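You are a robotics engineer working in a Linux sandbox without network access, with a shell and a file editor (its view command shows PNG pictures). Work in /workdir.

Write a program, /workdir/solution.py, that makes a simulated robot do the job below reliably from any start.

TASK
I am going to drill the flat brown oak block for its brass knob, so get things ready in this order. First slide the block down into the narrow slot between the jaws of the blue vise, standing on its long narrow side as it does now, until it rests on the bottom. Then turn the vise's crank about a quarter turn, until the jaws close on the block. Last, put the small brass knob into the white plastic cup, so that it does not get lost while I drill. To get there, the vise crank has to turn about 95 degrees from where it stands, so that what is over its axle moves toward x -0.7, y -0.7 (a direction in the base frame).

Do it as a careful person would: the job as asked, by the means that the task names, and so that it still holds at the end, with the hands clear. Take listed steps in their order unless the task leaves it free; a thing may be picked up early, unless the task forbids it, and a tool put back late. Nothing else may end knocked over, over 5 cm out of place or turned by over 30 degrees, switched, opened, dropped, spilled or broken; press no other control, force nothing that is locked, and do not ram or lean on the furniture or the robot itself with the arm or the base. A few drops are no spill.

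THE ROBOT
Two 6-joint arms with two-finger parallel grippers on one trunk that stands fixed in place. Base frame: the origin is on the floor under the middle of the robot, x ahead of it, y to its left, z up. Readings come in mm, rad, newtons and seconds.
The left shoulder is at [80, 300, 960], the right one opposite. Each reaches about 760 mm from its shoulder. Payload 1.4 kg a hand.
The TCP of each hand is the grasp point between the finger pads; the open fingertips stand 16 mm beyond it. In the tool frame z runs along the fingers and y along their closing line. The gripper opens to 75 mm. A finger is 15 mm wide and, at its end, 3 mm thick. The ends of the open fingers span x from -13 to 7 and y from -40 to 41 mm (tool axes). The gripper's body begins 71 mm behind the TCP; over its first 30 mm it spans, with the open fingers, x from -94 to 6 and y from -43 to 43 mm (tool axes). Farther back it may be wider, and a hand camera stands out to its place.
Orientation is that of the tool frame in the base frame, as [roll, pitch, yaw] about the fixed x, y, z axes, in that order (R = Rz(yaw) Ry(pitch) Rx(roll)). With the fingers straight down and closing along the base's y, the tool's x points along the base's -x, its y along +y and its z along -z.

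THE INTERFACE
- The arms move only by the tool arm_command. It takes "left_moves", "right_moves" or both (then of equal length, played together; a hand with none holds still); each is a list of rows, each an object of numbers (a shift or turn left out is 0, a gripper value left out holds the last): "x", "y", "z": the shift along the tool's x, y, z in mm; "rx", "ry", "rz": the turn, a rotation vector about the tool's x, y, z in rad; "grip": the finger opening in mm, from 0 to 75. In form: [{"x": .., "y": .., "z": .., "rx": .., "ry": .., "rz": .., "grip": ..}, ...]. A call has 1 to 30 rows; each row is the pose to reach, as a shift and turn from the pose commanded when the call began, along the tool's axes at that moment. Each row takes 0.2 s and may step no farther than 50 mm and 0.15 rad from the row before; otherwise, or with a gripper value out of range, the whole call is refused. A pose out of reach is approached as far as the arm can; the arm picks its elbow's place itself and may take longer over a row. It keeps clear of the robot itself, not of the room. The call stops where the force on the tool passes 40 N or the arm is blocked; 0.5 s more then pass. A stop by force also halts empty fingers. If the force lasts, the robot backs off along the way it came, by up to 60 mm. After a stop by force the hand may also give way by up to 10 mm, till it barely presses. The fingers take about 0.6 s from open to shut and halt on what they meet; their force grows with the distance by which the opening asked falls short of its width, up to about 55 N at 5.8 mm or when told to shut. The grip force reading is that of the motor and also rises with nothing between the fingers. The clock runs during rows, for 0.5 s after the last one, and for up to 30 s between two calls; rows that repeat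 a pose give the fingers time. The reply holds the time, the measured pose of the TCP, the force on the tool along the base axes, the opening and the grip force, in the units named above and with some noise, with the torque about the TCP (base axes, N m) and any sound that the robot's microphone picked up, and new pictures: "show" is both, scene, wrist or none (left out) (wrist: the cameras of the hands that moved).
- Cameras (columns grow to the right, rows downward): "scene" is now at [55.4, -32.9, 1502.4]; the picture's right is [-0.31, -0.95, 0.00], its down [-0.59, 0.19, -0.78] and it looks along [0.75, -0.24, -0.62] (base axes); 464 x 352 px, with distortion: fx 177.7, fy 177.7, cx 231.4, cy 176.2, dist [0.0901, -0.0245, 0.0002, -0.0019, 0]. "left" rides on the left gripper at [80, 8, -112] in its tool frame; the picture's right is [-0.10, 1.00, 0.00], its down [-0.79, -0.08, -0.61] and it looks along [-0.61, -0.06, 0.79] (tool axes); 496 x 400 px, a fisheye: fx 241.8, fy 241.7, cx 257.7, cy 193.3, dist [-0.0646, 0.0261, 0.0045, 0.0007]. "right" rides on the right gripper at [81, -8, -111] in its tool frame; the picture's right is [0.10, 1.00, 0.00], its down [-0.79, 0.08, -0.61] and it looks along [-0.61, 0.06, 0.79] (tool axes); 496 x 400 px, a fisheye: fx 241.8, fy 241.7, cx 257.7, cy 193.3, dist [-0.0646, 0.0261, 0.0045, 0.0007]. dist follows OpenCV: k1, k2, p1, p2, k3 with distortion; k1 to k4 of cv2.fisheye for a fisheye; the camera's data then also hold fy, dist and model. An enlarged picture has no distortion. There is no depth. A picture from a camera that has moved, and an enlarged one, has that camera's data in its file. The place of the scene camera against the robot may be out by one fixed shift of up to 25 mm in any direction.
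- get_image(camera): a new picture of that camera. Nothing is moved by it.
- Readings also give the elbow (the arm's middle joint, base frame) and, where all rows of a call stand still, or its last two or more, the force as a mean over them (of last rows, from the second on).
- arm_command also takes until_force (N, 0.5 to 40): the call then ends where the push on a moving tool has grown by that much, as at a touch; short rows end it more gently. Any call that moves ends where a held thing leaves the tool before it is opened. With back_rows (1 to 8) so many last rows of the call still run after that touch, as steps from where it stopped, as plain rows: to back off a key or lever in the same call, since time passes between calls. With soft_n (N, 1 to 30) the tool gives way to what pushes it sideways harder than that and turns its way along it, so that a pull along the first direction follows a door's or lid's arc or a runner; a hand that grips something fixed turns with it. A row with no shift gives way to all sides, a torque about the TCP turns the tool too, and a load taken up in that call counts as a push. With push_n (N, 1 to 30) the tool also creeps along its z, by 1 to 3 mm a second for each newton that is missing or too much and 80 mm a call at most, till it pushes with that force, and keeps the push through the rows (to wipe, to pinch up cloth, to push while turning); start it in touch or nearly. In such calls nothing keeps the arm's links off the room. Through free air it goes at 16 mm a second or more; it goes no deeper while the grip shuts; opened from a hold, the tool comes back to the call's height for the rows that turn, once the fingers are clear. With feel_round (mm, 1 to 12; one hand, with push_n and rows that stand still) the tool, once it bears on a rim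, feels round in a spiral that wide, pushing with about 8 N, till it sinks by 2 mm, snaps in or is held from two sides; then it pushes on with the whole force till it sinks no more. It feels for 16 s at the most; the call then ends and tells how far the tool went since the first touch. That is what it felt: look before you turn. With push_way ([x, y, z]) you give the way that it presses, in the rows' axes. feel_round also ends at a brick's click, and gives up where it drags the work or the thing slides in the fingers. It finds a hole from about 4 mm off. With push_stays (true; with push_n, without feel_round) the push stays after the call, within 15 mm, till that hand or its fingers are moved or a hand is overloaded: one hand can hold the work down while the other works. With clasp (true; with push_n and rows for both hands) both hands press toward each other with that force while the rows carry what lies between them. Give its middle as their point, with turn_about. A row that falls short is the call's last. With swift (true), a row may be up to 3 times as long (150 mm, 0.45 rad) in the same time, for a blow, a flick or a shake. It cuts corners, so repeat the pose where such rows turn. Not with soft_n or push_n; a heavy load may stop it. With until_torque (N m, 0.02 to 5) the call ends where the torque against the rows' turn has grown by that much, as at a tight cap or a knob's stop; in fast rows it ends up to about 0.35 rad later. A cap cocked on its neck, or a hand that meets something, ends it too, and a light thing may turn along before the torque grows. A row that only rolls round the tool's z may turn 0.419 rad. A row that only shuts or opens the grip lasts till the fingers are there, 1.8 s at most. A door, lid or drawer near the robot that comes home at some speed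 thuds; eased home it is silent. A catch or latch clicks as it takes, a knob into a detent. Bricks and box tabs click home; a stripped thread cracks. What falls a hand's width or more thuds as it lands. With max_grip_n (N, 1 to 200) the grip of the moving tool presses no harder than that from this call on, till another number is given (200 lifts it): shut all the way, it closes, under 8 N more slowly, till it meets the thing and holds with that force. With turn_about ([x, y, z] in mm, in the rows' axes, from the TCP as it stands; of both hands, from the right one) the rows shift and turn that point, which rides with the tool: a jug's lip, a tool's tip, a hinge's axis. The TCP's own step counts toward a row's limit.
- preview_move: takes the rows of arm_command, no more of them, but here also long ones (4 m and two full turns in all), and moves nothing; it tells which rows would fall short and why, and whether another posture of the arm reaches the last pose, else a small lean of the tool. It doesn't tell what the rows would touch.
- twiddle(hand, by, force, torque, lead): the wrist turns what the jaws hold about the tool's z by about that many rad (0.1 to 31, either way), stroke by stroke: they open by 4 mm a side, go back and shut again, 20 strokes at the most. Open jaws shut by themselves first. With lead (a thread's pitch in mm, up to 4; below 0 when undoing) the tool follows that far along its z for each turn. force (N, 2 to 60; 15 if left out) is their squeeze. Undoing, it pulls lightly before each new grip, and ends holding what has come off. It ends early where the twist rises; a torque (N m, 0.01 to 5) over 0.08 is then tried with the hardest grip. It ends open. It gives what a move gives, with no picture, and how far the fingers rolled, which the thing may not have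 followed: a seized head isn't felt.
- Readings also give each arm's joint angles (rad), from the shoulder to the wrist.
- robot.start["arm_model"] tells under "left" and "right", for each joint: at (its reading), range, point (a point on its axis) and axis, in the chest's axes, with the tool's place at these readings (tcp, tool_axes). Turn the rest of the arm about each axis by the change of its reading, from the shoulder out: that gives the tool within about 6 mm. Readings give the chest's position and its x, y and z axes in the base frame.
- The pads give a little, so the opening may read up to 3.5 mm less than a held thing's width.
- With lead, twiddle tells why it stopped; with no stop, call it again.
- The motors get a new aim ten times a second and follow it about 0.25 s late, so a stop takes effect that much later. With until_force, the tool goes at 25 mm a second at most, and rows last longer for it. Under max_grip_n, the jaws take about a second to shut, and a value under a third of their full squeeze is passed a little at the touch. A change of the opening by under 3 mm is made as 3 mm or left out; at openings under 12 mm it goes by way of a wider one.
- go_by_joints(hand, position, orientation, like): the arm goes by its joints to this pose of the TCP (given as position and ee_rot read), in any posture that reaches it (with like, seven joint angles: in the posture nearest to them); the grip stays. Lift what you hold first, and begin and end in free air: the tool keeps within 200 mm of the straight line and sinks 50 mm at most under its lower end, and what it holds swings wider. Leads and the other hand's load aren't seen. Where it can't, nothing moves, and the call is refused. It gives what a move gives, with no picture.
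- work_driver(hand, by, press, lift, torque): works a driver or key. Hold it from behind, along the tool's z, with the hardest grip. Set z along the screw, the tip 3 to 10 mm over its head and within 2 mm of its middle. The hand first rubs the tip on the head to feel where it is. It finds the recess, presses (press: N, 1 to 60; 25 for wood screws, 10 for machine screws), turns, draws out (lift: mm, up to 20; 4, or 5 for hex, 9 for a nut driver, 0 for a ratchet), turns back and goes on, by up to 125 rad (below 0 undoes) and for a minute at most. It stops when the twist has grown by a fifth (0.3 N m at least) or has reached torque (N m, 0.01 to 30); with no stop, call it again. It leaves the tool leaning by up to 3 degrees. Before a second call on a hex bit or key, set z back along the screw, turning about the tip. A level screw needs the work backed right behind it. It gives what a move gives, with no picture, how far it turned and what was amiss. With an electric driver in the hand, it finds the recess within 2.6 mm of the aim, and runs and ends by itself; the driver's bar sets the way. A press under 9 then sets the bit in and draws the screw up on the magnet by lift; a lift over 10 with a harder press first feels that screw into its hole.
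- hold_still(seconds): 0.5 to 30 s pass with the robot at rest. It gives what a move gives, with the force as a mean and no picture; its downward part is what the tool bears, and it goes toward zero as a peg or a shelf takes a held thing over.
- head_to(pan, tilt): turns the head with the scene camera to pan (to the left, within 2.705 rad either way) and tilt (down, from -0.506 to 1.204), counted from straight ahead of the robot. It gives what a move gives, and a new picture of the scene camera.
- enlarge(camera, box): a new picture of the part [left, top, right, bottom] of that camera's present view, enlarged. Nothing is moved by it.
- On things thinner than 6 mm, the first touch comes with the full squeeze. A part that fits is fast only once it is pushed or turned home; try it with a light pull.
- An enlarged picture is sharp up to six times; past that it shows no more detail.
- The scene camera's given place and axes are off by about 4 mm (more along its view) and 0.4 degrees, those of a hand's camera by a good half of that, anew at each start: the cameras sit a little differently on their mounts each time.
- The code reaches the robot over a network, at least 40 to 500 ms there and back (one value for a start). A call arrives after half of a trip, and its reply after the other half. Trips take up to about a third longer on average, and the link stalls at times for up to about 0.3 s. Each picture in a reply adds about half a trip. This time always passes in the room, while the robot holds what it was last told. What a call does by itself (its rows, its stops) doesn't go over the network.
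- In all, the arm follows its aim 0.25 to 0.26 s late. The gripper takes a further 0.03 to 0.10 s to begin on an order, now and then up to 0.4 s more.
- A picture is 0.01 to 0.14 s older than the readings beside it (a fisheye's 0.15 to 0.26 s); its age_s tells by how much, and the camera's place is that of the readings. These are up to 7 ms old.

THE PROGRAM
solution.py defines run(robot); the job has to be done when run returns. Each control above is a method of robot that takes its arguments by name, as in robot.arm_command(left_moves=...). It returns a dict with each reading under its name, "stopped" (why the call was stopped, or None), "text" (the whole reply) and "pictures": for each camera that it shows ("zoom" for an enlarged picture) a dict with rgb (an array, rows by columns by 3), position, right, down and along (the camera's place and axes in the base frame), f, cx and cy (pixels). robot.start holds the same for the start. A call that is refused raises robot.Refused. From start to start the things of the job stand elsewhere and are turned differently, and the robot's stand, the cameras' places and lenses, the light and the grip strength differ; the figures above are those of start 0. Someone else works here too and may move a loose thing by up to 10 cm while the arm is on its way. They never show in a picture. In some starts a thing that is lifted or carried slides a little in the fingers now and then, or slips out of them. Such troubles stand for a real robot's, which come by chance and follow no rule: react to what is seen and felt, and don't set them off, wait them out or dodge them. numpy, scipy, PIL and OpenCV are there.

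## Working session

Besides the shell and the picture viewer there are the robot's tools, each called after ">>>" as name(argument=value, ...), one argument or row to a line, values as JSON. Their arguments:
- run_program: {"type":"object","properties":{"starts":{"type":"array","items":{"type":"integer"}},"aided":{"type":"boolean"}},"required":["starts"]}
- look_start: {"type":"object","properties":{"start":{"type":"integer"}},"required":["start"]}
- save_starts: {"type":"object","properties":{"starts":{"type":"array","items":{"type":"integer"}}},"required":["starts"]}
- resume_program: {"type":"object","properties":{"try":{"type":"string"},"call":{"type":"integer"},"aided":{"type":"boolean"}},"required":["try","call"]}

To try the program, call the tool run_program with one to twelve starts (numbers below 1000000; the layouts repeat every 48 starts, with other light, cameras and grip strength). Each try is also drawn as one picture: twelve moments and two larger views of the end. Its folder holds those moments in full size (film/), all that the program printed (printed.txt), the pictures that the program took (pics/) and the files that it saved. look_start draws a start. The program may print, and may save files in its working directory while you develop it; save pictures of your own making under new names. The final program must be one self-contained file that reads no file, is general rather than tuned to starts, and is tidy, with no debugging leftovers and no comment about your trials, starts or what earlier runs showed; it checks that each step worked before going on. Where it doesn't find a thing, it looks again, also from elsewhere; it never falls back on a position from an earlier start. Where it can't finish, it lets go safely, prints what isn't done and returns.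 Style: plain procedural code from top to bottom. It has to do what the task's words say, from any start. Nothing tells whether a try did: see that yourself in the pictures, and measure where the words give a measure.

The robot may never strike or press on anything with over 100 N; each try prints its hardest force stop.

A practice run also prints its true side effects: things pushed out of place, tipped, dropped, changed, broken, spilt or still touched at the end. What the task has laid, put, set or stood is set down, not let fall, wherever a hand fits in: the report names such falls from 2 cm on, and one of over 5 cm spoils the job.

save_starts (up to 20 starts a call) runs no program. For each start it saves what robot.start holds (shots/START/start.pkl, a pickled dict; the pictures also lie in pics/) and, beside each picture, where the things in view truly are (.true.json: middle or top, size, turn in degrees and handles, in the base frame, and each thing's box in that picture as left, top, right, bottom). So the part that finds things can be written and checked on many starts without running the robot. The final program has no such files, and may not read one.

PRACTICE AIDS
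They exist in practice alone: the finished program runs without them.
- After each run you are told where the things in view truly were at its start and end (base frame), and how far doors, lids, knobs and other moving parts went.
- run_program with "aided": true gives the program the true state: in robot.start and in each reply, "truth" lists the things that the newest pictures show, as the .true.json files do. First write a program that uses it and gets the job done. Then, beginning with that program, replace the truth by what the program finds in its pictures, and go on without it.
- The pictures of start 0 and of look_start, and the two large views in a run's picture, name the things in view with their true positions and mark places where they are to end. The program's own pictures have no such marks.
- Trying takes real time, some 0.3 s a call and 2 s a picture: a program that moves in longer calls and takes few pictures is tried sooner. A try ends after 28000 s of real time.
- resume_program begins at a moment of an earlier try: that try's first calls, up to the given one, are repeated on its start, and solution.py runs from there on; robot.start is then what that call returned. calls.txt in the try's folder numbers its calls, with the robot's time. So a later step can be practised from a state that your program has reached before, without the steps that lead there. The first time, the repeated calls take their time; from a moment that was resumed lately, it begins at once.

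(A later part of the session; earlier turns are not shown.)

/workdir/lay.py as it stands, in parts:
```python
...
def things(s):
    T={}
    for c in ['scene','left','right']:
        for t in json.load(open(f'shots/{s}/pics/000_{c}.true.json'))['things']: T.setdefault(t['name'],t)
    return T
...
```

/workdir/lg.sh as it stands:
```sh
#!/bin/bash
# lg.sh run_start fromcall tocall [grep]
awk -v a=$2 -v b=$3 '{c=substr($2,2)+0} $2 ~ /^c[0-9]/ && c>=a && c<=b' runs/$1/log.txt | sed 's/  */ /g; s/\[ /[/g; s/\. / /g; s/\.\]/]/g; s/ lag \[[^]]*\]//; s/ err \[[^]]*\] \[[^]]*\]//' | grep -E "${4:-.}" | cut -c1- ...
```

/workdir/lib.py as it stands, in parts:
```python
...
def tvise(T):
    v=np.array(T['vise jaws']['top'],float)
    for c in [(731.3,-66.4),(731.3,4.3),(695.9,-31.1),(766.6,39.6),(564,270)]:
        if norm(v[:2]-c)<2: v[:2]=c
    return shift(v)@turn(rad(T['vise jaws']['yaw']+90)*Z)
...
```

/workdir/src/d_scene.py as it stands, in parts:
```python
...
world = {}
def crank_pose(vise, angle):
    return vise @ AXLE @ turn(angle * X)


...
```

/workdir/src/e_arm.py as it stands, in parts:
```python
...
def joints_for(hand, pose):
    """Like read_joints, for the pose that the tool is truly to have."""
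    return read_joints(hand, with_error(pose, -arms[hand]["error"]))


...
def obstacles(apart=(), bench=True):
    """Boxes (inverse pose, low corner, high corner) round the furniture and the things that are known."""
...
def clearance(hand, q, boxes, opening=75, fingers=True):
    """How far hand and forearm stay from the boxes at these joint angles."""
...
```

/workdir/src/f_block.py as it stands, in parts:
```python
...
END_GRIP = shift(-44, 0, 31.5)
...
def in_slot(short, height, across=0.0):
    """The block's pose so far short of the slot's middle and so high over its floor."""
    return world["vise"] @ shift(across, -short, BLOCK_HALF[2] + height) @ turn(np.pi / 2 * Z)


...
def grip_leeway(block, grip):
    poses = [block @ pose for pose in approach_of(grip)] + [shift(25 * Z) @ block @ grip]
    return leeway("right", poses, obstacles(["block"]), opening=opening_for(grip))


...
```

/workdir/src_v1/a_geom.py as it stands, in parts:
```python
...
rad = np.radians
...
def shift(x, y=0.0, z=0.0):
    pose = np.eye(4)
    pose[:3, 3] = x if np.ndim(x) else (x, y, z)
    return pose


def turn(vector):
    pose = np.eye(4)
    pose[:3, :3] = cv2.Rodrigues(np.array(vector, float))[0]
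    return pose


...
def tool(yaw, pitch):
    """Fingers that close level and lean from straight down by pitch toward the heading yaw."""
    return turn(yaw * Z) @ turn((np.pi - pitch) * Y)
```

```bash
cd /workdir && cat > t8.py <<'EOF'
from lib import *
from lay import things
for s in (4,10):
    T=things(s); world.clear(); V=world['vise']=tvise(T); world['crank']=crank_pose(V,0)
    for p in (88,92,96,100,104,108,112):
        g=END_GRIP@tool(0,rad(p)); 
        r=[joints_for('right',in_slot(sh,h)@g) for sh,h in ((0,0),(10,0),(20,0),(35,72))]
        best=max((grip_leeway(V@shift(n,a,-40.5)@turn(rad(y)*Z),g),n,a,y) for n in (15,22,30) for a in (-380,-300,-220) for y in (-10,5,20,35,45))
        print(s,p,[round(x[1]) for x in r],r[1][0].round(2),'clear',round(clearance('right',r[1][0],obstacles(),opening=30,fingers=False)),'bench',np.round(best))
EOF
python3 t8.py; grep -h "err" runs/02[3-8]_*/log.txt 2>/dev/null | grep "sight block" | sed 's/.*err/err/' | awk 'NR%12==0' | cut -c1-50 | head -20
```

```text
4 88 [-24, -18, -13, -26] [ 0.6  1.3  0.2  0.1  0.6 -0.1] clear 49 bench [  63.   15. -220.    5.]
4 92 [-18, -12, -7, -17] [ 0.6  1.4  0.2 -0.1  0.6  0.1] clear 43 bench [  62.   30. -220.    5.]
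4 96 [-14, -8, -3, -11] [ 0.6  1.4  0.2 -0.3  0.6  0.1] clear 36 bench [  41.   30. -220.  -10.]
4 100 [-13, -7, -2, -7] [ 0.6  1.5  0.2 -0.4  0.6  0.2] clear 29 bench [  17.   30. -220.    5.]
4 104 [-13, -8, -2, -5] [ 0.6  1.5  0.2 -0.6  0.6  0.3] clear 23 bench [  -6.   30. -220.    5.]
4 108 [-16, -10, -5, -5] [ 0.6  1.5  0.2 -0.7  0.7  0.4] clear 16 bench [ -27.   30. -220.   20.]
4 112 [-20, -14, -9, -7] [ 0.6  1.6  0.2 -0.9  0.7  0.5] clear 11 bench [ -46.   30. -220.   20.]
10 88 [5, 14, 22, 12] [ 0.3  1.1  0.7 -0.2  1.1 -0. ] clear 53 bench [  63.   15. -220.   35.]
10 92 [11, 20, 29, 21] [ 0.3  1.1  0.8 -0.4  1.1  0. ] clear 45 bench [  47.   30. -220.   35.]
10 96 [16, 25, 34, 29] [ 0.3  1.1  0.9 -0.5  1.1  0.1] clear 37 bench [  26.   30. -220.   20.]
10 100 [19, 28, 37, 34] [ 0.3  1.1  0.9 -0.6  1.1  0.1] clear 30 bench [  -2.   30. -220.   35.]
10 104 [21, 29, 38, 38] [ 0.3  1.1  0.9 -0.8  1.1  0.1] clear 23 bench [ -25.   30. -220.   35.]
10 108 [20, 29, 38, 41] [ 0.3  1.2  0.9 -0.9  1.1  0.1] clear 17 bench [ -45.   30. -220.   45.]
10 112 [18, 27, 36, 41] [ 0.3  1.2  0.9 -1.   1.1  0.2] clear 11 bench [ -65.   30. -220.   45.]
err [15.3 18.9 -3.6] [ 1.6  4.9 -2.3] [ 1.6 -0.6 4
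err [15.6 -1.4  1. ] [-2.7 -2.4 -1. ] [  -0.6 -105
err [-3.6  8.2 11.9] [-0.7 -0.1  0.1] [  26.  -162
err [-5.4 12.9 10.8] [-0.5  0.7 -1.4] [ -0.4 -19.7
```

>>> run_program(
  starts=[4,11,10,7,5,3],
  aided=true,
)

```text
start 4: the program ran to its end; ended at 387 s after 485 calls; force stops 0; side effects: none; picture: runs/029_start4/film.png
truly, at the start (base frame, mm): oak block middle [590.0, 99.0, 917.0], turned 167.0 degrees; vise jaws top [564.0, 270.0, 958.0], turned -90.0 degrees; vise crank middle [413.0, 270.0, 960.0], turned to 0.0 degrees (shut 0.0, open 360.0); cabinet knob middle [678.0, -190.0, 893.0], turned -132.0 degrees; oil measuring cup middle [662.0, -76.0, 930.0], turned -163.0 degrees; vise jaw middle [519.0, 270.0, 968.0], slid to 0.0 (shut 0.0, open 42.0); drive sprocket middle [680.0, -326.0, 886.0], turned 90.0 degrees; drive sprocket middle [680.0, -466.0, 886.0], turned 90.0 degrees
truly, at the end (base frame, mm): oak block middle [573.0, 159.0, 938.0], turned 103.0 degrees; vise jaws top [564.0, 270.0, 958.0], turned -90.0 degrees; vise crank middle [413.0, 270.0, 960.0], turned to 0.0 degrees (shut 0.0, open 360.0); cabinet knob middle [678.0, -190.0, 893.0], turned -132.0 degrees; oil measuring cup middle [662.0, -76.0, 930.0], turned -163.0 degrees; vise jaw middle [519.0, 270.0, 968.0], slid to 0.0 (shut 0.0, open 42.0)
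truly, parts that move: vise crank turns from 0 (shut) to 360 (open) degrees: 0 at the start, 0 to 0 on the way, 0 at the end; vise jaw slides from 0 (shut) to 42 (open) mm: 0 at the start, 0 to 0 on the way, 0 at the end; rag cabinet top drawer slides from 0 (shut) to 392 (open) mm: -0 at the start, -0 to -0 on the way, -0 at the end; spray bottle trigger turns from 0 (shut) to 20 (open) degrees: -0 at the start, -0 to -0 on the way, -0 at the end
Trouble: the block is not where it was
Trouble: the block is not to be seen
Trouble: the block is not to be seen
Trouble: the block has fallen over
Trouble: the block is not to be seen
Trouble: the block has fallen over
Trouble: the block has fallen over
Trouble: the block is not to be seen
Not done: the block is not in the vise, the crank is not turned, the knob is not in the cup.
t 387 calls 485

start 11: the program ran to its end; ended at 355 s after 326 calls; force stops 0; side effects: none; picture: runs/029_start11/film.png
truly, at the start (base frame, mm): oak block middle [645.0, -181.0, 917.0], turned -91.0 degrees; vise jaws top [731.0, -66.0, 958.0], turned -135.0 degrees; vise crank middle [625.0, 40.0, 960.0], turned to 0.0 degrees (shut 0.0, open 360.0); cabinet knob middle [432.0, -385.0, 893.0], turned 35.0 degrees; oil measuring cup middle [560.0, -372.0, 930.0], turned -31.0 degrees; drive sprocket middle [472.0, -489.0, 886.0], turned 45.0 degrees; drive sprocket middle [373.0, -588.0, 886.0], turned 45.0 degrees; rag cabinet top drawer middle [631.0, -419.0, 713.0], slid to -0.0 (shut 0.0, open 392.0); valve cover middle [522.0, -680.0, 902.0], turned 45.0 degrees; vise jaw middle [700.0, -35.0, 968.0], slid to 0.0 (shut 0.0, open 42.0)
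truly, at the end (base frame, mm): oak block middle [734.0, -70.0, 995.0], turned -135.0 degrees; vise jaws top [731.0, -66.0, 958.0], turned -135.0 degrees; vise crank middle [605.0, 18.0, 925.0], turned to 100.4 degrees (shut 0.0, open 360.0); cabinet knob middle [534.0, -449.0, 893.0], turned -22.0 degrees; oil measuring cup middle [572.0, -368.0, 930.0], turned -28.0 degrees; drive sprocket middle [373.0, -588.0, 886.0], turned 45.0 degrees; drive sprocket middle [472.0, -489.0, 886.0], turned 45.0 degrees; valve cover middle [522.0, -680.0, 902.0], turned 45.0 degrees
truly, parts that move: vise crank turns from 0 (shut) to 360 (open) degrees: 0 at the start, 0 to 100.5 on the way, 100.4 at the end; rag cabinet top drawer slides from 0 (shut) to 392 (open) mm: -0 at the start, -0 to -0 on the way, -0 at the end; vise jaw slides from 0 (shut) to 42 (open) mm: 0 at the start, 0 to 1.3 on the way, 1.3 at the end; rag cabinet second drawer slides from 0 (shut) to 392 (open) mm: 0 at the start, 0 to 0 on the way, 0 at the end; spray bottle trigger turns from 0 (shut) to 20 (open) degrees: -0 at the start, -0 to -0 on the way, -0 at the end
Trouble: the knob has slipped out of the fingers
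Trouble: the knob is not to be seen
Trouble: the knob is not to be seen
Trouble: the knob is not to be seen
Trouble: the knob is not to be seen
Trouble: the knob is not to be seen
Not done: the knob is not in the cup.
t 355 calls 326 218.1 c154 STOP row 5 (right hand): the held thing left the tool; the comma

start 10: the program ran to its end; ended at 239 s after 219 calls; force stops 1, the hardest at 40 N; side effects: none; picture: runs/029_start10/film.png
truly, at the start (base frame, mm): oak block middle [604.0, -157.0, 917.0], turned -156.0 degrees; vise jaws top [767.0, 40.0, 958.0], turned -135.0 degrees; vise crank middle [660.0, 146.0, 960.0], turned to 0.0 degrees (shut 0.0, open 360.0); cabinet knob middle [508.0, -267.0, 893.0], turned -23.0 degrees; oil measuring cup middle [663.0, -372.0, 930.0], turned -85.0 degrees; drive sprocket middle [436.0, -455.0, 886.0], turned 45.0 degrees; drive sprocket middle [337.0, -554.0, 886.0], turned 45.0 degrees; valve cover middle [486.0, -646.0, 902.0], turned 45.0 degrees; rag cabinet top drawer middle [667.0, -313.0, 713.0], slid to -0.0 (shut 0.0, open 392.0); vise jaw middle [735.0, 71.0, 968.0], slid to 0.0 (shut 0.0, open 42.0)
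truly, at the end (base frame, mm): oak block middle [771.0, 36.0, 995.0], turned -135.0 degrees; vise crank middle [640.0, 124.0, 927.0], turned to 96.4 degrees (shut 0.0, open 360.0); cabinet knob middle [667.0, -373.0, 897.0], turned -35.0 degrees; oil measuring cup middle [663.0, -372.0, 930.0], turned -85.0 degrees; drive sprocket middle [337.0, -554.0, 886.0], turned 45.0 degrees; drive sprocket middle [436.0, -455.0, 886.0], turned 45.0 degrees; valve cover middle [486.0, -646.0, 902.0], turned 45.0 degrees; washer heat dial middle [34.0, -713.0, 800.0], turned to -0.0 degrees (shut 0.0, open 80.0)
truly, parts that move: vise crank turns from 0 (shut) to 360 (open) degrees: 0 at the start, 0 to 96.4 on the way, 96.4 at the end; rag cabinet top drawer slides from 0 (shut) to 392 (open) mm: -0 at the start, -0 to -0 on the way, -0 at the end; vise jaw slides from 0 (shut) to 42 (open) mm: 0 at the start, 0 to 1.2 on the way, 1.2 at the end; washer heat dial turns from 0 (shut) to 80 (open) degrees: -0 at the start, -0 to -0 on the way, -0 at the end; rag cabinet second drawer slides from 0 (shut) to 392 (open) mm: 0 at the start, 0 to 0 on the way, 0 at the end; spray bottle trigger turns from 0 (shut) to 20 (open) degrees: -0 at the start, -0 to -0 on the way, -0 at the end; hand cleaner pump slides from 0 (shut) to 15 (open) mm: -0 at the start, -0 to -0 on the way, -0 at the end
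Done.
t 239 calls 219 220.7 c202 STOP row 1 (right hand):  40 N (the readings are from after the

start 7: the program ran to its end; ended at 237 s after 166 calls; force stops 0; side effects: none; picture: runs/029_start7/film.png
truly, at the start (base frame, mm): oak block middle [634.0, -129.0, 917.0], turned -34.0 degrees; vise jaws top [731.0, 4.0, 958.0], turned -135.0 degrees; vise crank middle [625.0, 111.0, 960.0], turned to 0.0 degrees (shut 0.0, open 360.0); cabinet knob middle [542.0, -206.0, 893.0], turned -27.0 degrees; oil measuring cup middle [618.0, -311.0, 930.0], turned 95.0 degrees; drive sprocket middle [402.0, -489.0, 886.0], turned 45.0 degrees; drive sprocket middle [501.0, -390.0, 886.0], turned 45.0 degrees; valve cover middle [550.0, -581.0, 902.0], turned 45.0 degrees; rag cabinet top drawer middle [631.0, -349.0, 713.0], slid to -0.0 (shut 0.0, open 392.0); vise jaw middle [700.0, 36.0, 968.0], slid to 0.0 (shut 0.0, open 42.0)
truly, at the end (base frame, mm): oak block middle [736.0, 5.0, 995.0], turned 48.0 degrees; vise crank middle [605.0, 89.0, 927.0], turned to 95.8 degrees (shut 0.0, open 360.0); cabinet knob middle [672.0, -222.0, 897.0], turned -36.0 degrees; oil measuring cup middle [660.0, -224.0, 930.0], turned 96.0 degrees; drive sprocket middle [402.0, -489.0, 886.0], turned 45.0 degrees; drive sprocket middle [501.0, -390.0, 886.0], turned 45.0 degrees; valve cover middle [550.0, -581.0, 902.0], turned 45.0 degrees; washer heat dial middle [-1.0, -748.0, 800.0], turned to -0.0 degrees (shut 0.0, open 80.0)
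truly, parts that move: vise crank turns from 0 (shut) to 360 (open) degrees: 0 at the start, -0.1 to 95.8 on the way, 95.8 at the end; rag cabinet top drawer slides from 0 (shut) to 392 (open) mm: -0 at the start, -0 to -0 on the way, -0 at the end; vise jaw slides from 0 (shut) to 42 (open) mm: 0 at the start, 0 to 1.2 on the way, 1.2 at the end; rag cabinet second drawer slides from 0 (shut) to 392 (open) mm: 0 at the start, 0 to 0 on the way, 0 at the end; spray bottle trigger turns from 0 (shut) to 20 (open) degrees: -0 at the start, -0 to -0 on the way, -0 at the end; washer heat dial turns from 0 (shut) to 80 (open) degrees: -0 at the start, -0 to -0 on the way, -0 at the end
Trouble: the cup is not where it was
Done.
t 232 calls 166

start 5: the program ran to its end; ended at 157 s after 133 calls; force stops 0; side effects: none; picture: runs/029_start5/film.png
truly, at the start (base frame, mm): oak block middle [580.0, -168.0, 917.0], turned 46.0 degrees; vise jaws top [696.0, -31.0, 958.0], turned -135.0 degrees; vise crank middle [589.0, 75.0, 960.0], turned to 0.0 degrees (shut 0.0, open 360.0); cabinet knob middle [549.0, -362.0, 893.0], turned 45.0 degrees; oil measuring cup middle [703.0, -273.0, 930.0], turned 90.0 degrees; drive sprocket middle [461.0, -430.0, 886.0], turned 45.0 degrees; drive sprocket middle [362.0, -529.0, 886.0], turned 45.0 degrees; rag cabinet top drawer middle [596.0, -384.0, 713.0], slid to -0.0 (shut 0.0, open 392.0); valve cover middle [511.0, -621.0, 902.0], turned 45.0 degrees; vise jaw middle [664.0, 0.0, 968.0], slid to 0.0 (shut 0.0, open 42.0)
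truly, at the end (base frame, mm): oak block middle [699.0, -32.0, 995.0], turned 46.0 degrees; vise crank middle [570.0, 54.0, 924.0], turned to 102.3 degrees (shut 0.0, open 360.0); cabinet knob middle [708.0, -272.0, 897.0], turned 52.0 degrees; oil measuring cup middle [703.0, -273.0, 930.0], turned 90.0 degrees; drive sprocket middle [362.0, -529.0, 886.0], turned 45.0 degrees; drive sprocket middle [461.0, -430.0, 886.0], turned 45.0 degrees; valve cover middle [511.0, -621.0, 902.0], turned 45.0 degrees; washer heat dial middle [-37.0, -784.0, 800.0], turned to -0.0 degrees (shut 0.0, open 80.0)
truly, parts that move: vise crank turns from 0 (shut) to 360 (open) degrees: 0 at the start, -0.2 to 102.3 on the way, 102.3 at the end; rag cabinet top drawer slides from 0 (shut) to 392 (open) mm: -0 at the start, -0 to -0 on the way, -0 at the end; vise jaw slides from 0 (shut) to 42 (open) mm: 0 at the start, 0 to 1.2 on the way, 1.2 at the end; spray bottle trigger turns from 0 (shut) to 20 (open) degrees: -0 at the start, -0 to -0 on the way, -0 at the end; rag cabinet second drawer slides from 0 (shut) to 392 (open) mm: 0 at the start, 0 to 0 on the way, 0 at the end; hand cleaner pump slides from 0 (shut) to 15 (open) mm: -0 at the start, -0 to -0 on the way, -0 at the end; washer heat dial turns from 0 (shut) to 80 (open) degrees: -0 at the start, -0 to -0 on the way, -0 at the end
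Done.
t 156 calls 133

start 3: the program ran to its end; ended at 166 s after 144 calls; force stops 0; side effects: none; picture: runs/029_start3/film.png
truly, at the start (base frame, mm): oak block middle [623.0, -139.0, 917.0], turned 31.0 degrees; vise jaws top [696.0, -31.0, 958.0], turned -135.0 degrees; vise crank middle [589.0, 75.0, 960.0], turned to 0.0 degrees (shut 0.0, open 360.0); cabinet knob middle [487.0, -276.0, 893.0], turned -164.0 degrees; oil measuring cup middle [570.0, -327.0, 930.0], turned -152.0 degrees; drive sprocket middle [450.0, -441.0, 886.0], turned 45.0 degrees; drive sprocket middle [351.0, -540.0, 886.0], turned 45.0 degrees; rag cabinet top drawer middle [596.0, -384.0, 713.0], slid to -0.0 (shut 0.0, open 392.0); valve cover middle [500.0, -631.0, 902.0], turned 45.0 degrees; vise jaw middle [664.0, 0.0, 968.0], slid to 0.0 (shut 0.0, open 42.0)
truly, at the end (base frame, mm): oak block middle [699.0, -34.0, 995.0], turned 47.0 degrees; vise crank middle [569.0, 54.0, 927.0], turned to 96.4 degrees (shut 0.0, open 360.0); cabinet knob middle [573.0, -416.0, 897.0], turned 8.0 degrees; oil measuring cup middle [556.0, -418.0, 930.0], turned -150.0 degrees; drive sprocket middle [351.0, -540.0, 886.0], turned 45.0 degrees; drive sprocket middle [450.0, -441.0, 886.0], turned 45.0 degrees; valve cover middle [500.0, -631.0, 902.0], turned 45.0 degrees; washer heat dial middle [-37.0, -784.0, 800.0], turned to -0.0 degrees (shut 0.0, open 80.0)
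truly, parts that move: vise crank turns from 0 (shut) to 360 (open) degrees: 0 at the start, 0 to 96.4 on the way, 96.4 at the end; rag cabinet top drawer slides from 0 (shut) to 392 (open) mm: -0 at the start, -0 to -0 on the way, -0 at the end; vise jaw slides from 0 (shut) to 42 (open) mm: 0 at the start, 0 to 1.1 on the way, 1.1 at the end; rag cabinet second drawer slides from 0 (shut) to 392 (open) mm: 0 at the start, 0 to 0 on the way, 0 at the end; spray bottle trigger turns from 0 (shut) to 20 (open) degrees: -0 at the start, -0 to -0 on the way, -0 at the end; washer heat dial turns from 0 (shut) to 80 (open) degrees: -0 at the start, -0 to -0 on the way, -0 at the end
Done.
t 166 calls 144
```

```bash
cd /workdir && ./lg.sh 029_start4 0 110 | head -70; echo; ./lg.sh 029_start11 0 45; ./lg.sh 029_start11 140 200 | head -30
```

```text
 7.5 c8 crank angle 0.5 true 0.0 jaw 0.0
 7.5 c10 find cup True [100.3 -345.4 -29 ] | true [98 -346 -28]
 7.5 c12 find knob True [114.8 -459 -63.7] | true [114 -460 -65]
 7.5 c13 inslot False 0.01 -
 7.5 c15 find block True [28.2 -170.3 -42.3] yaw 77.3 tilt 0.0 | true [26 -171 -41] yaw 77 tilt 0
 7.5 c15 plan askew 10 pitch 62 back 38 to [30 -180 -42.3]
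 11.3 c16 grip 64.98131700797732 -> 65.0
 20.5 c18 travel right [-4 -4 11 -8 1 -1]
 20.5 c19 sight block sup 0.96 0.86 d [12.8 -21.3 -3.7] [27.3 -170.8 -41.3] yaw 76.8 tilt 0.0 | true [26 -171 -41] yaw 77 tilt 0
 22.9 c21 move [-36 -161 15] miss [-1.3 1.4 1 ] 0.2 F [-6 -11 -2]
 22.9 c22 sight block sup 0.99 0.88 d [3.8 -1.8 -2.5] [27 -171.3 -40.9] yaw 76.8 tilt 0.0 | true [26 -171 -41] yaw 77 tilt 0
 26.2 c25 move [-10 -163 -19] miss [1.1 -0.4 3.7] 0.5 F [-6 -7 -3]
 26.2 c26 sight block sup 0.97 0.85 d [-1.4 2.2 3.7] [27.2 -171.1 -40.7] yaw 77.1 tilt 0.0 | true [26 -171 -41] yaw 77 tilt 0
 28.9 c29 move [-10 -163 -19] miss [2 -1.3 1.9] 0.3 F [-1 0 -1]
 28.9 c30 sight block sup 0.92 0.85 d [-0.7 -0 0.2] [27 -170.9 -40.4] yaw 77.1 tilt 0.0 | true [26 -171 -41] yaw 77 tilt 0
 31.7 c33 move [-10 -162 -18] miss [-0.2 -0 5.7] 0.3 F [1 1 -1]
 31.7 c34 sight block sup 0.92 0.86 d [1.8 -1.1 0.5] [26.9 -171 -40.2] yaw 77.1 tilt 0.0 | true [26 -171 -41] yaw 77 tilt 0
 32.9 c35 grip 0 -> 29.6
 34.1 c36 move [-10 -166 8] miss [1.9 -0.1 2.9] 0.4 F [-8 -10 -5]
 35.3 c37 move [-7 -183 6] miss [-2.1 -1.4 -7.8] 0.6 F [9 10 0]
 35.3 c39 NOSIGHT block sup 0.89 0.86 0.00 0.92 d [-1.1 1.7 -0.8] [27.8 -181.8 -30.3] yaw -85.1 tilt 0.6 | true [24 -184 -33] yaw -85 tilt 1
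 35.3 c41 NOSIGHT block sup 0.87 0.86 0.00 0.92 d [-1.4 1.5 -1.3] [27.8 -181.8 -30.3] yaw -85.1 tilt 0.6 | true [24 -184 -33] yaw -85 tilt 1
 35.3 c41 TROUBLE in turn_block the block is not where it was
 37.2 c42 move [-9 -184 8] miss [-0.5 0.3 -0.1] 0.4 F [-4 -6 -5]
 38.6 c43 move [-10 -166 8] miss [-1.3 2.5 5.6] 1.0 F [3 2 0]
 40.5 c45 move [-10 -166 -7] miss [1.4 1.4 -3.2] 0.3 F [1 2 -3]
 41.5 c46 move [-10 -166 -15] miss [-0.3 0.1 2.7] 0.4 F [6 7 1]
 42.5 c47 grip 55 -> 54.6
 42.5 c47 released
 43.3 c48 grip 54.6 -> 54.6
 54.4 c51 travel right [5 2 15 -12 7 3]
 54.4 c52 inslot False 0.01 [26.4 -168.6 -41.7] yaw 86.6 tilt 0.3 | true [25 -172 -41] yaw 87 tilt 0
 54.4 c54 find block True [27.3 -171.2 -42 ] yaw 87.2 tilt 0.0 | true [25 -172 -41] yaw 87 tilt 0
 56.2 c55 grip 58.0 -> 57.6
 66.7 c57 travel right [-6 7 -1 -6 -7 -7]
 66.7 c58 sight block sup 0.82 0.80 d [14.9 -19.1 0.2] [26.4 -169.8 -41.5] yaw -89.5 tilt 0.0 | true [25 -172 -41] yaw 87 tilt 0
 68.7 c60 move [-63 -171 -7] miss [-0.9 -0.2 -1.6] 0.3 F [1 -0 2]
 68.7 c61 sight block sup 0.90 0.79 d [2.7 -2.4 -1.6] [25.5 -170.3 -40.8] yaw -89.8 tilt 0.0 | true [25 -172 -41] yaw 87 tilt 0
 71.3 c63 move [-19 -171 -9] miss [-0.4 -0.8 0 ] 0.6 F [-3 -5 1]
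 71.3 c64 sight block sup 0.87 0.85 d [-0.7 1.1 -1 ] [26.5 -169.6 -39.9] yaw 89.6 tilt 0.0 | true [25 -172 -41] yaw 87 tilt 0
 72.3 c65 move [-17 -169 -8] miss [0.6 -0.7 -0.8] 0.1 F [-2 -0 0]
 72.3 c66 sight block sup 0.86 0.87 d [-1.2 1.4 0.4] [26.8 -169.7 -39.6] yaw 89.3 tilt 0.0 | true [25 -172 -41] yaw 87 tilt 0
 74.0 c67 grip 0 -> 29.6
 75.4 c68 move [-18 -168 30] miss [0.2 2.2 -7 ] 0.8 F [1 1 -6]
 77.4 c69 move [-18 -168 143] miss [-0.4 -0.9 -0.6] 0.6 F [-4 -7 -5]
 82.8 c71 move [-0 -154 143] miss [0 0.1 -0.8] 0.5 F [-10 -5 -2]
 82.8 c73 sight block sup 0.87 0.86 0.99 0.86 d [-4.9 -5.8 -3.4] [-5.8 -116.6 110.1] yaw 0.4 tilt 1.1 | true [-5 -117 110] yaw 0 tilt 2
 86.1 c75 move [-3 -99 138] miss [1.7 0.1 -11.1] 0.9 F [11 7 -1]
 86.1 c77 sight block sup 0.84 0.76 0.98 0.83 d [-1.8 -0.7 -2.1] [0.4 -56.8 94.2] yaw 0.4 tilt 0.7 | true [2 -56 93] yaw 0 tilt 3
 88.7 c79 move [-3 -87 107] miss [0.8 0.8 -3.4] 0.4 F [8 5 0]
 88.7 c81 sight block sup 0.79 0.68 0.99 0.80 d [1.3 -2 0.2] [2.8 -45.2 73.4] yaw 0.1 tilt 0.3 | true [4 -45 73] yaw -1 tilt 2
 91.2 c83 move [-0 -77 80] miss [1.7 -0.7 1 ] 0.3 F [-10 -6 -1]
 91.2 c85 sight block sup 0.77 0.69 0.98 0.86 d [0.9 0.5 -0.6] [3.9 -33.8 51.2] yaw -0.2 tilt 1.1 | true [3 -34 52] yaw -1 tilt 2
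 93.1 c86 move [4 -74 71] miss [-0.8 -0.2 -1.5] 0.2 F [-3 -2 -0]
 94.3 c87 move [4 -74 63] miss [-2.6 0.6 1.8] 1.1 F [-4 -2 1]
 94.3 c89 sight block sup 0.84 0.71 1.00 0.87 d [0.5 -2.2 0.2] [5.6 -31.6 37.1] yaw 0.6 tilt 1.2 | true [6 -32 38] yaw 0 tilt 0
 95.8 c90 grip 55 -> 54.6
 95.8 c90 released
106.8 c93 travel right [3 4 -13 -4 -6 6]
106.8 c94 inslot False 0.03 [7 -32.6 27.7] yaw 0.4 tilt 0.2 | true [9 -111 -20] yaw 13 tilt 106
106.8 c95 inslot False 0.01 [7 -32.6 27.7] yaw 0.4 tilt 0.2 | true [9 -111 -20] yaw 13 tilt 106
106.8 c101 find block False -

 8.6 c8 crank angle 0.4 true 0.0 jaw 0.0
 8.6 c10 find cup True [94.3 -337.4 -27.4] | true [95 -337.2 -28 ]
 8.6 c12 find knob True [13.5 -437.4 -64.1] | true [13.6 -436.9 -65 ]
 8.6 c13 inslot False 0.01 -
 8.6 c15 find block True [18.4 -143 -39.4] yaw 43.7 tilt 0.0 | true [20 -142.1 -41 ] yaw 44 tilt 0
 8.6 c15 PUSH
 15.1 c16 grip 0 -> 0.0
 21.5 c17 travel right [-3 1 -3 4 -3 -1]
 21.5 c18 sight block sup 0.93 0.86 d [4.7 -21.1 -3 ] [19.5 -142 -40 ] yaw 43.3 tilt 0.0 | true [20 -142.1 -41 ] yaw 44 tilt 0
 24.4 c20 move [-47 -160 -13] miss [0.3 0.3 -0.6] 0.3 F [-6 -2 -2]
 24.4 c21 sight block sup 0.97 0.88 d [0.2 -0.5 0.1] [21 -141.8 -41 ] yaw 43.1 tilt 0.0 | true [20 -142.1 -41 ] yaw 44 tilt 0
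 28.1 c24 move [-37 -148 -43] miss [-0.9 -2.9 -3.3] 0.9 F [2 1 -0]
 28.1 c25 sight block sup 0.99 0.83 d [-0.4 -0.4 -1.3] [21 -141.8 -41 ] yaw 43.2 tilt 0.0 | true [20 -142.1 -41 ] yaw 44 tilt 0
 31.5 c28 move [-37 -148 -43] miss [0.3 1.5 -0.3] 0.6 F [-2 -2 -2]
 31.5 c29 sight block sup 0.99 0.88 d [1.1 0.6 0.9] [20.4 -142 -40.6] yaw 43.2 tilt 0.0 | true [20 -142.1 -41 ] yaw 44 tilt 0
 37.8 c31 move [-25 -137 -43] miss [-2 2.3 1.1] 0.7 F [11 3 0]
 46.7 c33 travel right [-2 -7 10 -11 -7 -3]
 46.7 c34 inslot False 0.01 [20.4 -142 -40.6] yaw 43.2 tilt 0.0 | true [41.9 -127.2 -41 ] yaw 14 tilt 0
 46.7 c36 find block True [41.1 -127.8 -40.1] yaw 14.2 tilt 0.0 | true [41.9 -127.2 -41 ] yaw 14 tilt 0
 46.7 c36 plan askew -20 pitch 55 back -0 to [30 -180 -40.1]
 50.3 c37 grip 71.96263401595463 -> 72.4
 55.9 c38 travel right [-4 0 21 -5 -0 -1]
 55.9 c39 sight block sup 0.99 0.76 d [0.6 -1.2 -3 ] [43.3 -127.5 -40.5] yaw 14.4 tilt 0.0 | true [41.9 -127.2 -41 ] yaw 14 tilt 0
 58.8 c41 move [41 -152 19] miss [2 0.6 3.1] 0.5 F [-3 -1 -1]
 58.8 c42 sight block sup 0.97 0.81 d [-0 0.3 1.1] [43.3 -126.8 -40.3] yaw 14.6 tilt 0.0 | true [41.9 -127.2 -41 ] yaw 14 tilt 0
 62.8 c45 move [43 -127 -18] miss [-1 0.7 -5.1] 0.2 F [5 0 1]
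203.6 c140 move [3 -443 -21] miss [0.7 -1.7 1.5] 0.6 F [-0 0 2]
203.6 c141 sight knob sup 0.96 0.91 d [0.1 0.2 -0.2] [13.3 -438.1 -64.3] | true [13.6 -436.9 -65 ]
207.3 c144 move [10 -440 -55] miss [0.3 1.7 2.5] 0.5 F [1 -1 0]
207.3 c145 sight knob sup 0.93 0.75 d [-2.3 0.1 -1.2] [15.5 -437.3 -64.4] | true [13.6 -436.9 -65 ]
210.7 c148 move [12 -439 -55] miss [-1.5 1 -1.3] 0.3 F [2 -1 -1]
210.7 c149 sight knob sup 0.93 0.78 d [-0.4 -0.3 0.1] [16.2 -437.1 -64.5] | true [13.6 -436.9 -65 ]
212.1 c150 move [13 -439 -59] miss [-0.2 0.3 0.3] 0.4 F [1 0 2]
212.1 c151 sight knob sup 0.90 0.80 d [-0.3 0.3 -0.2] [16.8 -437.3 -64.6] | true [13.6 -436.9 -65 ]
214.3 c152 grip 0 -> 29.9
215.8 c153 move [13 -439 -35] miss [1 -0.1 2.6] 0.8 F [2 1 -4]
218.1 c154 STOP stopped in row 5 (right hand): the held thing left the tool; the commanded pose is now the measured one
218.1 c154 TROUBLE in move the knob has slipped out of the fingers
219.3 c155 grip 50 -> 49.7
225.4 c157 travel right [3 -15 6 -4 1 4]
225.4 c159 find cup True [100.4 -326.6 -27.5] | true [100.6 -325.9 -28 ]
225.4 c161 find knob False -
225.4 c166 find knob False -
233.6 c167 travel right [-7 65 -142 496 1 -11]
233.6 c176 find knob False -
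240.7 c177 travel right [-1 -43 -50 496 -5 6]
240.7 c190 find knob False -
251.6 c191 travel right [5 -26 40 -67 7 -1]
251.6 c191 TROUBLE in knob_into_cup the knob is not to be seen
251.6 c193 find cup True [100.3 -326.6 -27.5] | true [100.6 -325.9 -28 ]
251.6 c195 find knob False -
251.6 c200 find knob False -
```

View /workdir/runs/029_start4/film.png

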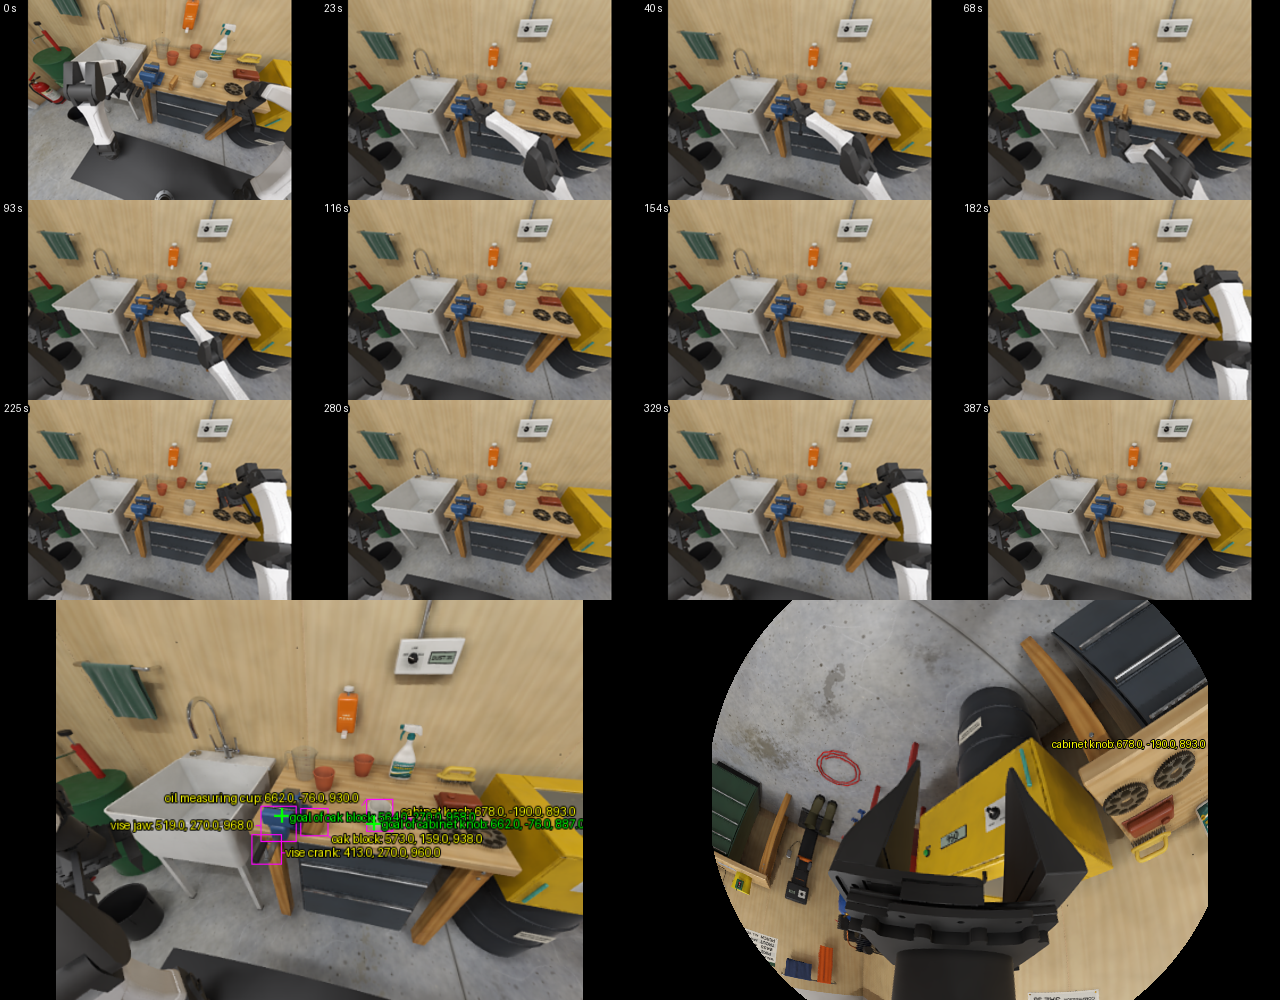

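```bash
cd /workdir && ls runs/029_start11/film runs/029_start11/pics | head -30; ./lg.sh 029_start11 45 139 | grep -vE " move |grip" | cut -c1-150 | tail -32; ./lg.sh 029_start10 190 220; cat mont.py
```

```text
runs/029_start11/film:
00_0s.png
01_15s.png
02_47s.png
03_68s.png
04_90s.png
05_113s.png
06_141s.png
07_176s.png
08_206s.png
09_246s.png
10_312s.png
11_355s.png

runs/029_start11/pics:
000_left.json
000_left.png
000_right.json
000_right.png
000_scene.json
000_scene.png
004_scene.json
004_scene.png
005_zoom.json
005_zoom.png
006_scene.json
006_scene.png
007_zoom.json
007_zoom.png
008_zoom.json
 69.7 c54 sight block sup 0.93 0.75 d [-0.6 1.6 -0.4] [43.1 -127.1 -41.4] yaw 14.3 tilt 0.0 | true [41.9 -127.2 -41 ] yaw 14 tilt 0
 75.9 c59 sight block sup 0.96 0.86 0.96 0.92 d [-3.5 -2.1 -3.5] [24.5 -187.7 -32.9] yaw -44.8 tilt 1.1 | true [23.5 -188 -31 ] yaw -44 tilt 1
 81.7 c63 released
 90.2 c65 travel right [7 2 -4 8 1 4]
 90.2 c66 inslot False 0.01 [31.2 -180.5 -44 ] yaw -45.5 tilt 0.2 | true [28.5 -177.4 -41 ] yaw -45 tilt 0
 90.2 c68 find block True [27.7 -178.3 -40.1] yaw -44.8 tilt 0.0 | true [28.5 -177.4 -41 ] yaw -45 tilt 0
102.0 c71 travel right [-8 7 -5 -8 -3 -11]
102.0 c72 sight block sup 0.98 0.87 d [2.9 2.5 7.6] [28.4 -178.4 -40.4] yaw -44.7 tilt 0.0 | true [28.5 -177.4 -41 ] yaw -45 tilt 0
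105.1 c75 sight block sup 0.98 0.88 d [-1.4 0.4 -0.8] [28.9 -178.5 -40.1] yaw -44.7 tilt 0.0 | true [28.5 -177.4 -41 ] yaw -45 tilt 0
109.2 c79 sight block sup 0.93 0.85 d [0.6 -0.3 -1.4] [29.4 -177.7 -40.5] yaw -44.7 tilt 0.0 | true [28.5 -177.4 -41 ] yaw -45 tilt 0
112.6 c83 sight block sup 0.95 0.86 d [-0.2 -0 -0 ] [29.3 -177.8 -40.7] yaw -44.5 tilt 0.0 | true [28.5 -177.4 -41 ] yaw -45 tilt 0
116.0 c87 sight block sup 0.99 0.86 d [0.7 -1.1 0.5] [28.7 -178.9 -41.1] yaw -44.3 tilt 0.0 | true [28.5 -177.4 -41 ] yaw -45 tilt 0
125.4 c94 sight block sup 0.97 0.86 0.98 0.92 d [0.4 4.2 -3.1] [1.1 -102.4 122.5] yaw -0.4 tilt 2.8 | true [1.6 -102.5 123 ] yaw 0 tilt 3
129.6 c98 sight block sup 0.92 0.72 0.99 0.92 d [-0.2 -0.6 -1.2] [0.7 -35.1 108.3] yaw 0.3 tilt 0.2 | true [0.9 -35.3 109 ] yaw 1 tilt 0
133.2 c102 sight block sup 0.82 0.60 0.99 0.93 d [1.2 -1.7 -0.1] [2.4 -20.7 76 ] yaw 0.0 tilt 0.4 | true [2.3 -21.1 77 ] yaw 0 tilt 0
136.7 c106 sight block sup 0.83 0.69 0.99 0.91 d [1.6 -2 -1.4] [3.1 -2 42.1] yaw 0.0 tilt 3.7 | true [3 -2.1 43 ] yaw 0 tilt 3
141.3 c110 sight block sup 0.96 0.78 0.99 0.90 d [0.3 -0.6 0.8] [5.2 -0.3 37.1] yaw 0.2 tilt 0.7 | true [4.5 -0.6 38 ] yaw 0 tilt 0
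143.5 c111 released
152.6 c113 travel right [3 -5 13 3 -4 3]
152.6 c114 inslot True 0.98 [4.5 -0.5 37.2] yaw -0.1 tilt 0.0 | true [4.5 -0.6 37 ] yaw 0 tilt 0
152.6 c115 crank angle 0.3 true 0.0 jaw 0.0
160.1 c117 travel left [-4 -8 -0 1 -4 1]
160.1 c118 sight crank sup 0.96 0.86 d [-11.9 -22.8 10.2] angle -0.5 true 0.0 jaw 0.0
162.7 c121 sight crank sup 0.97 0.92 d [-1.4 -1.4 -1 ] angle -0.1 true 0.0 jaw 0.0
165.0 c123 sight crank sup 0.99 0.84 d [0.4 -0.5 0.5] angle -0.1 true 0.0 jaw 0.0
184.2 c128 wound read 98.7 angle -0.1 true 100.4 jaw 1.3
194.5 c131 travel left [-33 -80 101 -7 -42 -20]
194.5 c132 crank angle 100.9 true 100.4 jaw 1.3
194.5 c134 find cup True [94.4 -337.4 -27.5] | true [95 -337.2 -28 ]
194.5 c136 find knob True [13.5 -437.4 -64.2] | true [13.6 -436.9 -65 ]
201.5 c138 travel right [-4 -3 -5 -9 8 -6]
201.5 c139 sight knob sup 0.98 0.91 d [-8.8 4.4 7.8] [13.5 -437.2 -64.3] | true [13.6 -436.9 -65 ]
213.1 c190 move [25 -408 -20] miss [-1.8 0.9 0.3] 0.2 F [-6 -2 -2]
213.1 c191 sight knob sup 0.97 0.00 d [-0.8 -1.3 -0.4] [30.2 -400.5 -64.6] | true [33.9 -399.7 -65 ]
216.0 c194 move [29 -402 -54] miss [0.7 0.5 2.3] 0.1 F [-6 0 -2]
216.0 c195 sight knob sup 0.96 0.00 d [-1.7 0.2 -0 ] [31 -399.9 -64.6] | true [33.9 -399.7 -65 ]
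218.4 c198 move [30 -402 -54] miss [0 0.1 -0.8] 0.3 F [1 -0 2]
218.4 c199 sight knob sup 0.96 0.00 d [-0.6 -0.7 0.9] [31 -399.4 -64.7] | true [33.9 -399.7 -65 ]
219.4 c200 move [30 -401 -59] miss [0.4 0.3 0.9] 0.5 F [-2 -1 4]
219.4 c201 sight knob sup 0.95 0.00 d [-0.9 -1 -0.4] [30.9 -398.7 -64.7] | true [33.9 -399.7 -65 ]
220.7 c202 STOP stopped in row 1 (right hand): the force on the tool passed its limit at 40 N (the readings are from after the
220.7 c202 grip 0 -> 29.0
222.1 c203 move [32 -400 -32] miss [0.6 0.5 -1.6] 0.1 F [1 1 -4]
225.4 c205 move [154 -416 75] miss [1.7 -0.9 3.1] 0.3 F [1 -0 -3]
225.4 c206 sight cup sup 0.98 0.84 d [8.3 1.3 -8.6] [216 -365.9 -28.5] | true [217.8 -364.3 -28 ]
228.0 c208 move [209 -371 60] miss [1 -0.6 0.2] 0.1 F [-8 1 -4]
228.0 c209 sight cup sup 0.99 0.56 d [0.6 1.3 2.6] [215.6 -366.4 -28.3] | true [217.8 -364.3 -28 ]
229.5 c210 move [209 -372 39] miss [-0.1 -1.1 -0.9] 0.4 F [3 -0 1]
230.8 c211 move [209 -372 24] miss [-1 1.4 1.4] 0.4 F [4 -1 3]
231.7 c212 grip 42 -> 41.9
231.7 c212 released
233.5 c213 move [209 -372 75] miss [1 -0.7 -4.8] 0.3 F [-7 2 -4]
234.7 c214 move [154 -416 75] miss [-0.3 0.4 -2.3] 0.8 F [9 -1 3]
238.6 c215 travel right [-5 4 -1 -2 -7 -8]
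238.6 c217 find cup True [215.7 -366 -28.6] | true [217.8 -364.3 -28 ]
238.6 c218 find knob False -
238.6 c219 inslot True 0.97 [5.9 -0.4 36.9] yaw -0.2 tilt 0.0 | true [5.7 0.6 37 ] yaw 0 tilt 0
238.6 c219 end
import sys,cv2,numpy as np
out=sys.argv[1]; cols=int(sys.argv[2]); sc=float(sys.argv[3]); fs=sys.argv[4:]
ims=[cv2.resize(cv2.imread(f),None,fx=sc,fy=sc,interpolation=cv2.INTER_CUBIC if sc>1 else cv2.INTER_AREA) for f in fs]
H=max(i.shape[0] for i in ims); W=max(i.shape[1] for i in ims)
M=np.zeros((H*((len(ims)+cols-1)//cols),W*min(cols,len(ims)),3),np.uint8)
for k,(i,f) in enumerate(zip(ims,fs)):
    y,x=k//cols*H,k%cols*W; M[y:y+i.shape[0],x:x+i.shape[1]]=i
    cv2.putText(M,'/'.join(f.split('/')[-3:]).replace('pics/','').replace('.png',''),(x+3,y+12),0,0.4,(0,255,255),1)
cv2.imwrite(out,M)
```

```bash
cd /workdir && ls runs/029_start11/pics | grep png | awk -F_ '$1>=157 && $1<=180' | tr '\n' ' '; p=runs/029_start11/pics; python3 mont.py m.png 3 0.85 $p/135_zoom.png $p/160_zoom.png $p/161_zoom.png $p/163_zoom.png $p/165_zoom.png $p/168_right.png; ./lg.sh 029_start10 170 189 | tail -12; ./lg.sh 029_start11 128 132
```

```text
158_zoom.png 159_zoom.png 162_right.png 164_right.png 169_right.png 173_right.png 175_right.png 178.7 c172 sight crank sup 0.99 0.91 d [1.3 -0.2 -0.3] angle 0.2 true 0.0 jaw 0.0
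180.0 c173 grip 0 -> 21.2
196.4 c177 wound read 96.5 angle 0.2 true 96.4 jaw 1.2
197.3 c178 grip 55 -> 54.7
199.1 c179 move [-262 -73 -29] miss [-0.6 0.3 3.3] 0.3 F [3 -1 -3]
204.5 c180 travel left [-4 9 -2 3 -6 1]
204.5 c181 crank angle 96.6 true 96.4 jaw 1.2
204.5 c183 find cup True [215.5 -366.2 -28.5] | true [217.8 -364.3 -28 ]
204.5 c185 find knob True [30.4 -400.7 -64.2] | true [33.9 -399.7 -65 ]
206.2 c186 grip 56 -> 55.4
210.8 c187 travel right [-11 4 3 3 3 -8]
210.8 c188 sight knob sup 0.96 0.73 d [-10.7 3.9 9.5] [30.5 -401.1 -64.3] | true [33.9 -399.7 -65 ]
184.2 c128 wound read 98.7 angle -0.1 true 100.4 jaw 1.3
185.8 c129 grip 55 -> 55.1
187.7 c130 move [-263 -73 -39] miss [-1.3 -0.7 -2.2] 3.7 F [2 -2 -2]
194.5 c131 travel left [-33 -80 101 -7 -42 -20]
194.5 c132 crank angle 100.9 true 100.4 jaw 1.3[ WARN:0@0.010] global loadsave.cpp:275 findDecoder imread_('runs/029_start11/pics/135_zoom.png'): can't open/read file: check file path/integrity
Traceback (most recent call last):
  File "/workdir/mont.py", line 3, in <module>
    ims=[cv2.resize(cv2.imread(f),None,fx=sc,fy=sc,interpolation=cv2.INTER_CUBIC if sc>1 else cv2.INTER_AREA) for f in fs]
         ~~~~~~~~~~^^^^^^^^^^^^^^^^^^^^^^^^^^^^^^^^^^^^^^^^^^^^^^^^^^^^^^^^^^^^^^^^^^^^^^^^^^^^^^^^^^^^^^^^^^
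cv2.error: OpenCV(4.12.0) /io/opencv/modules/imgproc/src/resize.cpp:4208: error: (-215:Assertion failed) !ssize.empty() in function 'resize'
```

View /workdir/m.png

```text
The path /workdir/m.png does not exist. Please provide a valid path.
```

```bash
cd /workdir && p=runs/029_start11/pics; ls $p | grep png | tr '\n' ' ' | cut -c1-1500; sed -n 150,170p runs/029_start11/calls.txt | tr '\n' ';'; python3 mont.py m.png 3 0.85 $p/158_zoom.png $p/159_zoom.png $p/162_right.png $p/164_right.png $p/169_right.png  runs/029_start11/film/09_246s.png
```

```text
000_left.png 000_right.png 000_scene.png 004_scene.png 005_zoom.png 006_scene.png 007_zoom.png 008_zoom.png 009_zoom.png 010_zoom.png 011_zoom.png 012_zoom.png 013_zoom.png 014_zoom.png 015_zoom.png 020_right.png 023_right.png 028_right.png 032_right.png 039_zoom.png 040_zoom.png 041_zoom.png 045_right.png 048_right.png 053_right.png 057_right.png 062_right.png 067_right.png 068_zoom.png 077_zoom.png 078_zoom.png 079_zoom.png 084_right.png 087_right.png 092_right.png 096_right.png 101_right.png 108_right.png 109_zoom.png 113_right.png 114_zoom.png 118_right.png 119_zoom.png 122_right.png 123_zoom.png 127_right.png 128_zoom.png 133_zoom.png 134_zoom.png 137_left.png 141_left.png 143_left.png 154_zoom.png 155_zoom.png 156_zoom.png 158_zoom.png 159_zoom.png 162_right.png 164_right.png 169_right.png 173_right.png 175_right.png 183_zoom.png 184_zoom.png 185_zoom.png 186_zoom.png 187_zoom.png 188_zoom.png 189_zoom.png 190_zoom.png 191_zoom.png 194_right.png 195_zoom.png 196_zoom.png 197_zoom.png 198_zoom.png 199_zoom.png 200_zoom.png 201_zoom.png 202_zoom.png 204_right.png 205_zoom.png 206_zoom.png 207_zoom.png 208_zoom.png 209_zoom.png 210_zoom.png 211_zoom.png 212_zoom.png 213_zoom.png 214_zoom.png 215_zoom.png 216_zoom.png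 219_zoom.png 220_zoom.png 221_zoom.png 222_zoom.png 223_zoom.png 224_zoom.png 225_zoom.png 226_zoom.png 227_zoom.png 230_right.png 231_zoom.png 232_zoom.png 233_zoom.png 234_zoom.png 235_zoom.png 236_zoom.png 237_zoom.png 239_right.png 240_zoom.png 241_zoom.pn
150 212.1 s arm_command;151 212.4 s get_image;152 214.3 s arm_command;153 215.8 s arm_command;154 218.1 s arm_command;155 219.3 s arm_command;156 221.7 s arm_command;157 225.4 s arm_command;158 225.7 s enlarge;159 226.1 s enlarge;160 226.6 s enlarge;161 226.9 s enlarge;162 227.4 s enlarge;163 227.8 s enlarge;164 228.2 s enlarge;165 228.6 s enlarge;166 229.0 s enlarge;167 233.6 s arm_command;168 233.9 s get_image;169 234.3 s enlarge;170 234.7 s enlarge;
```

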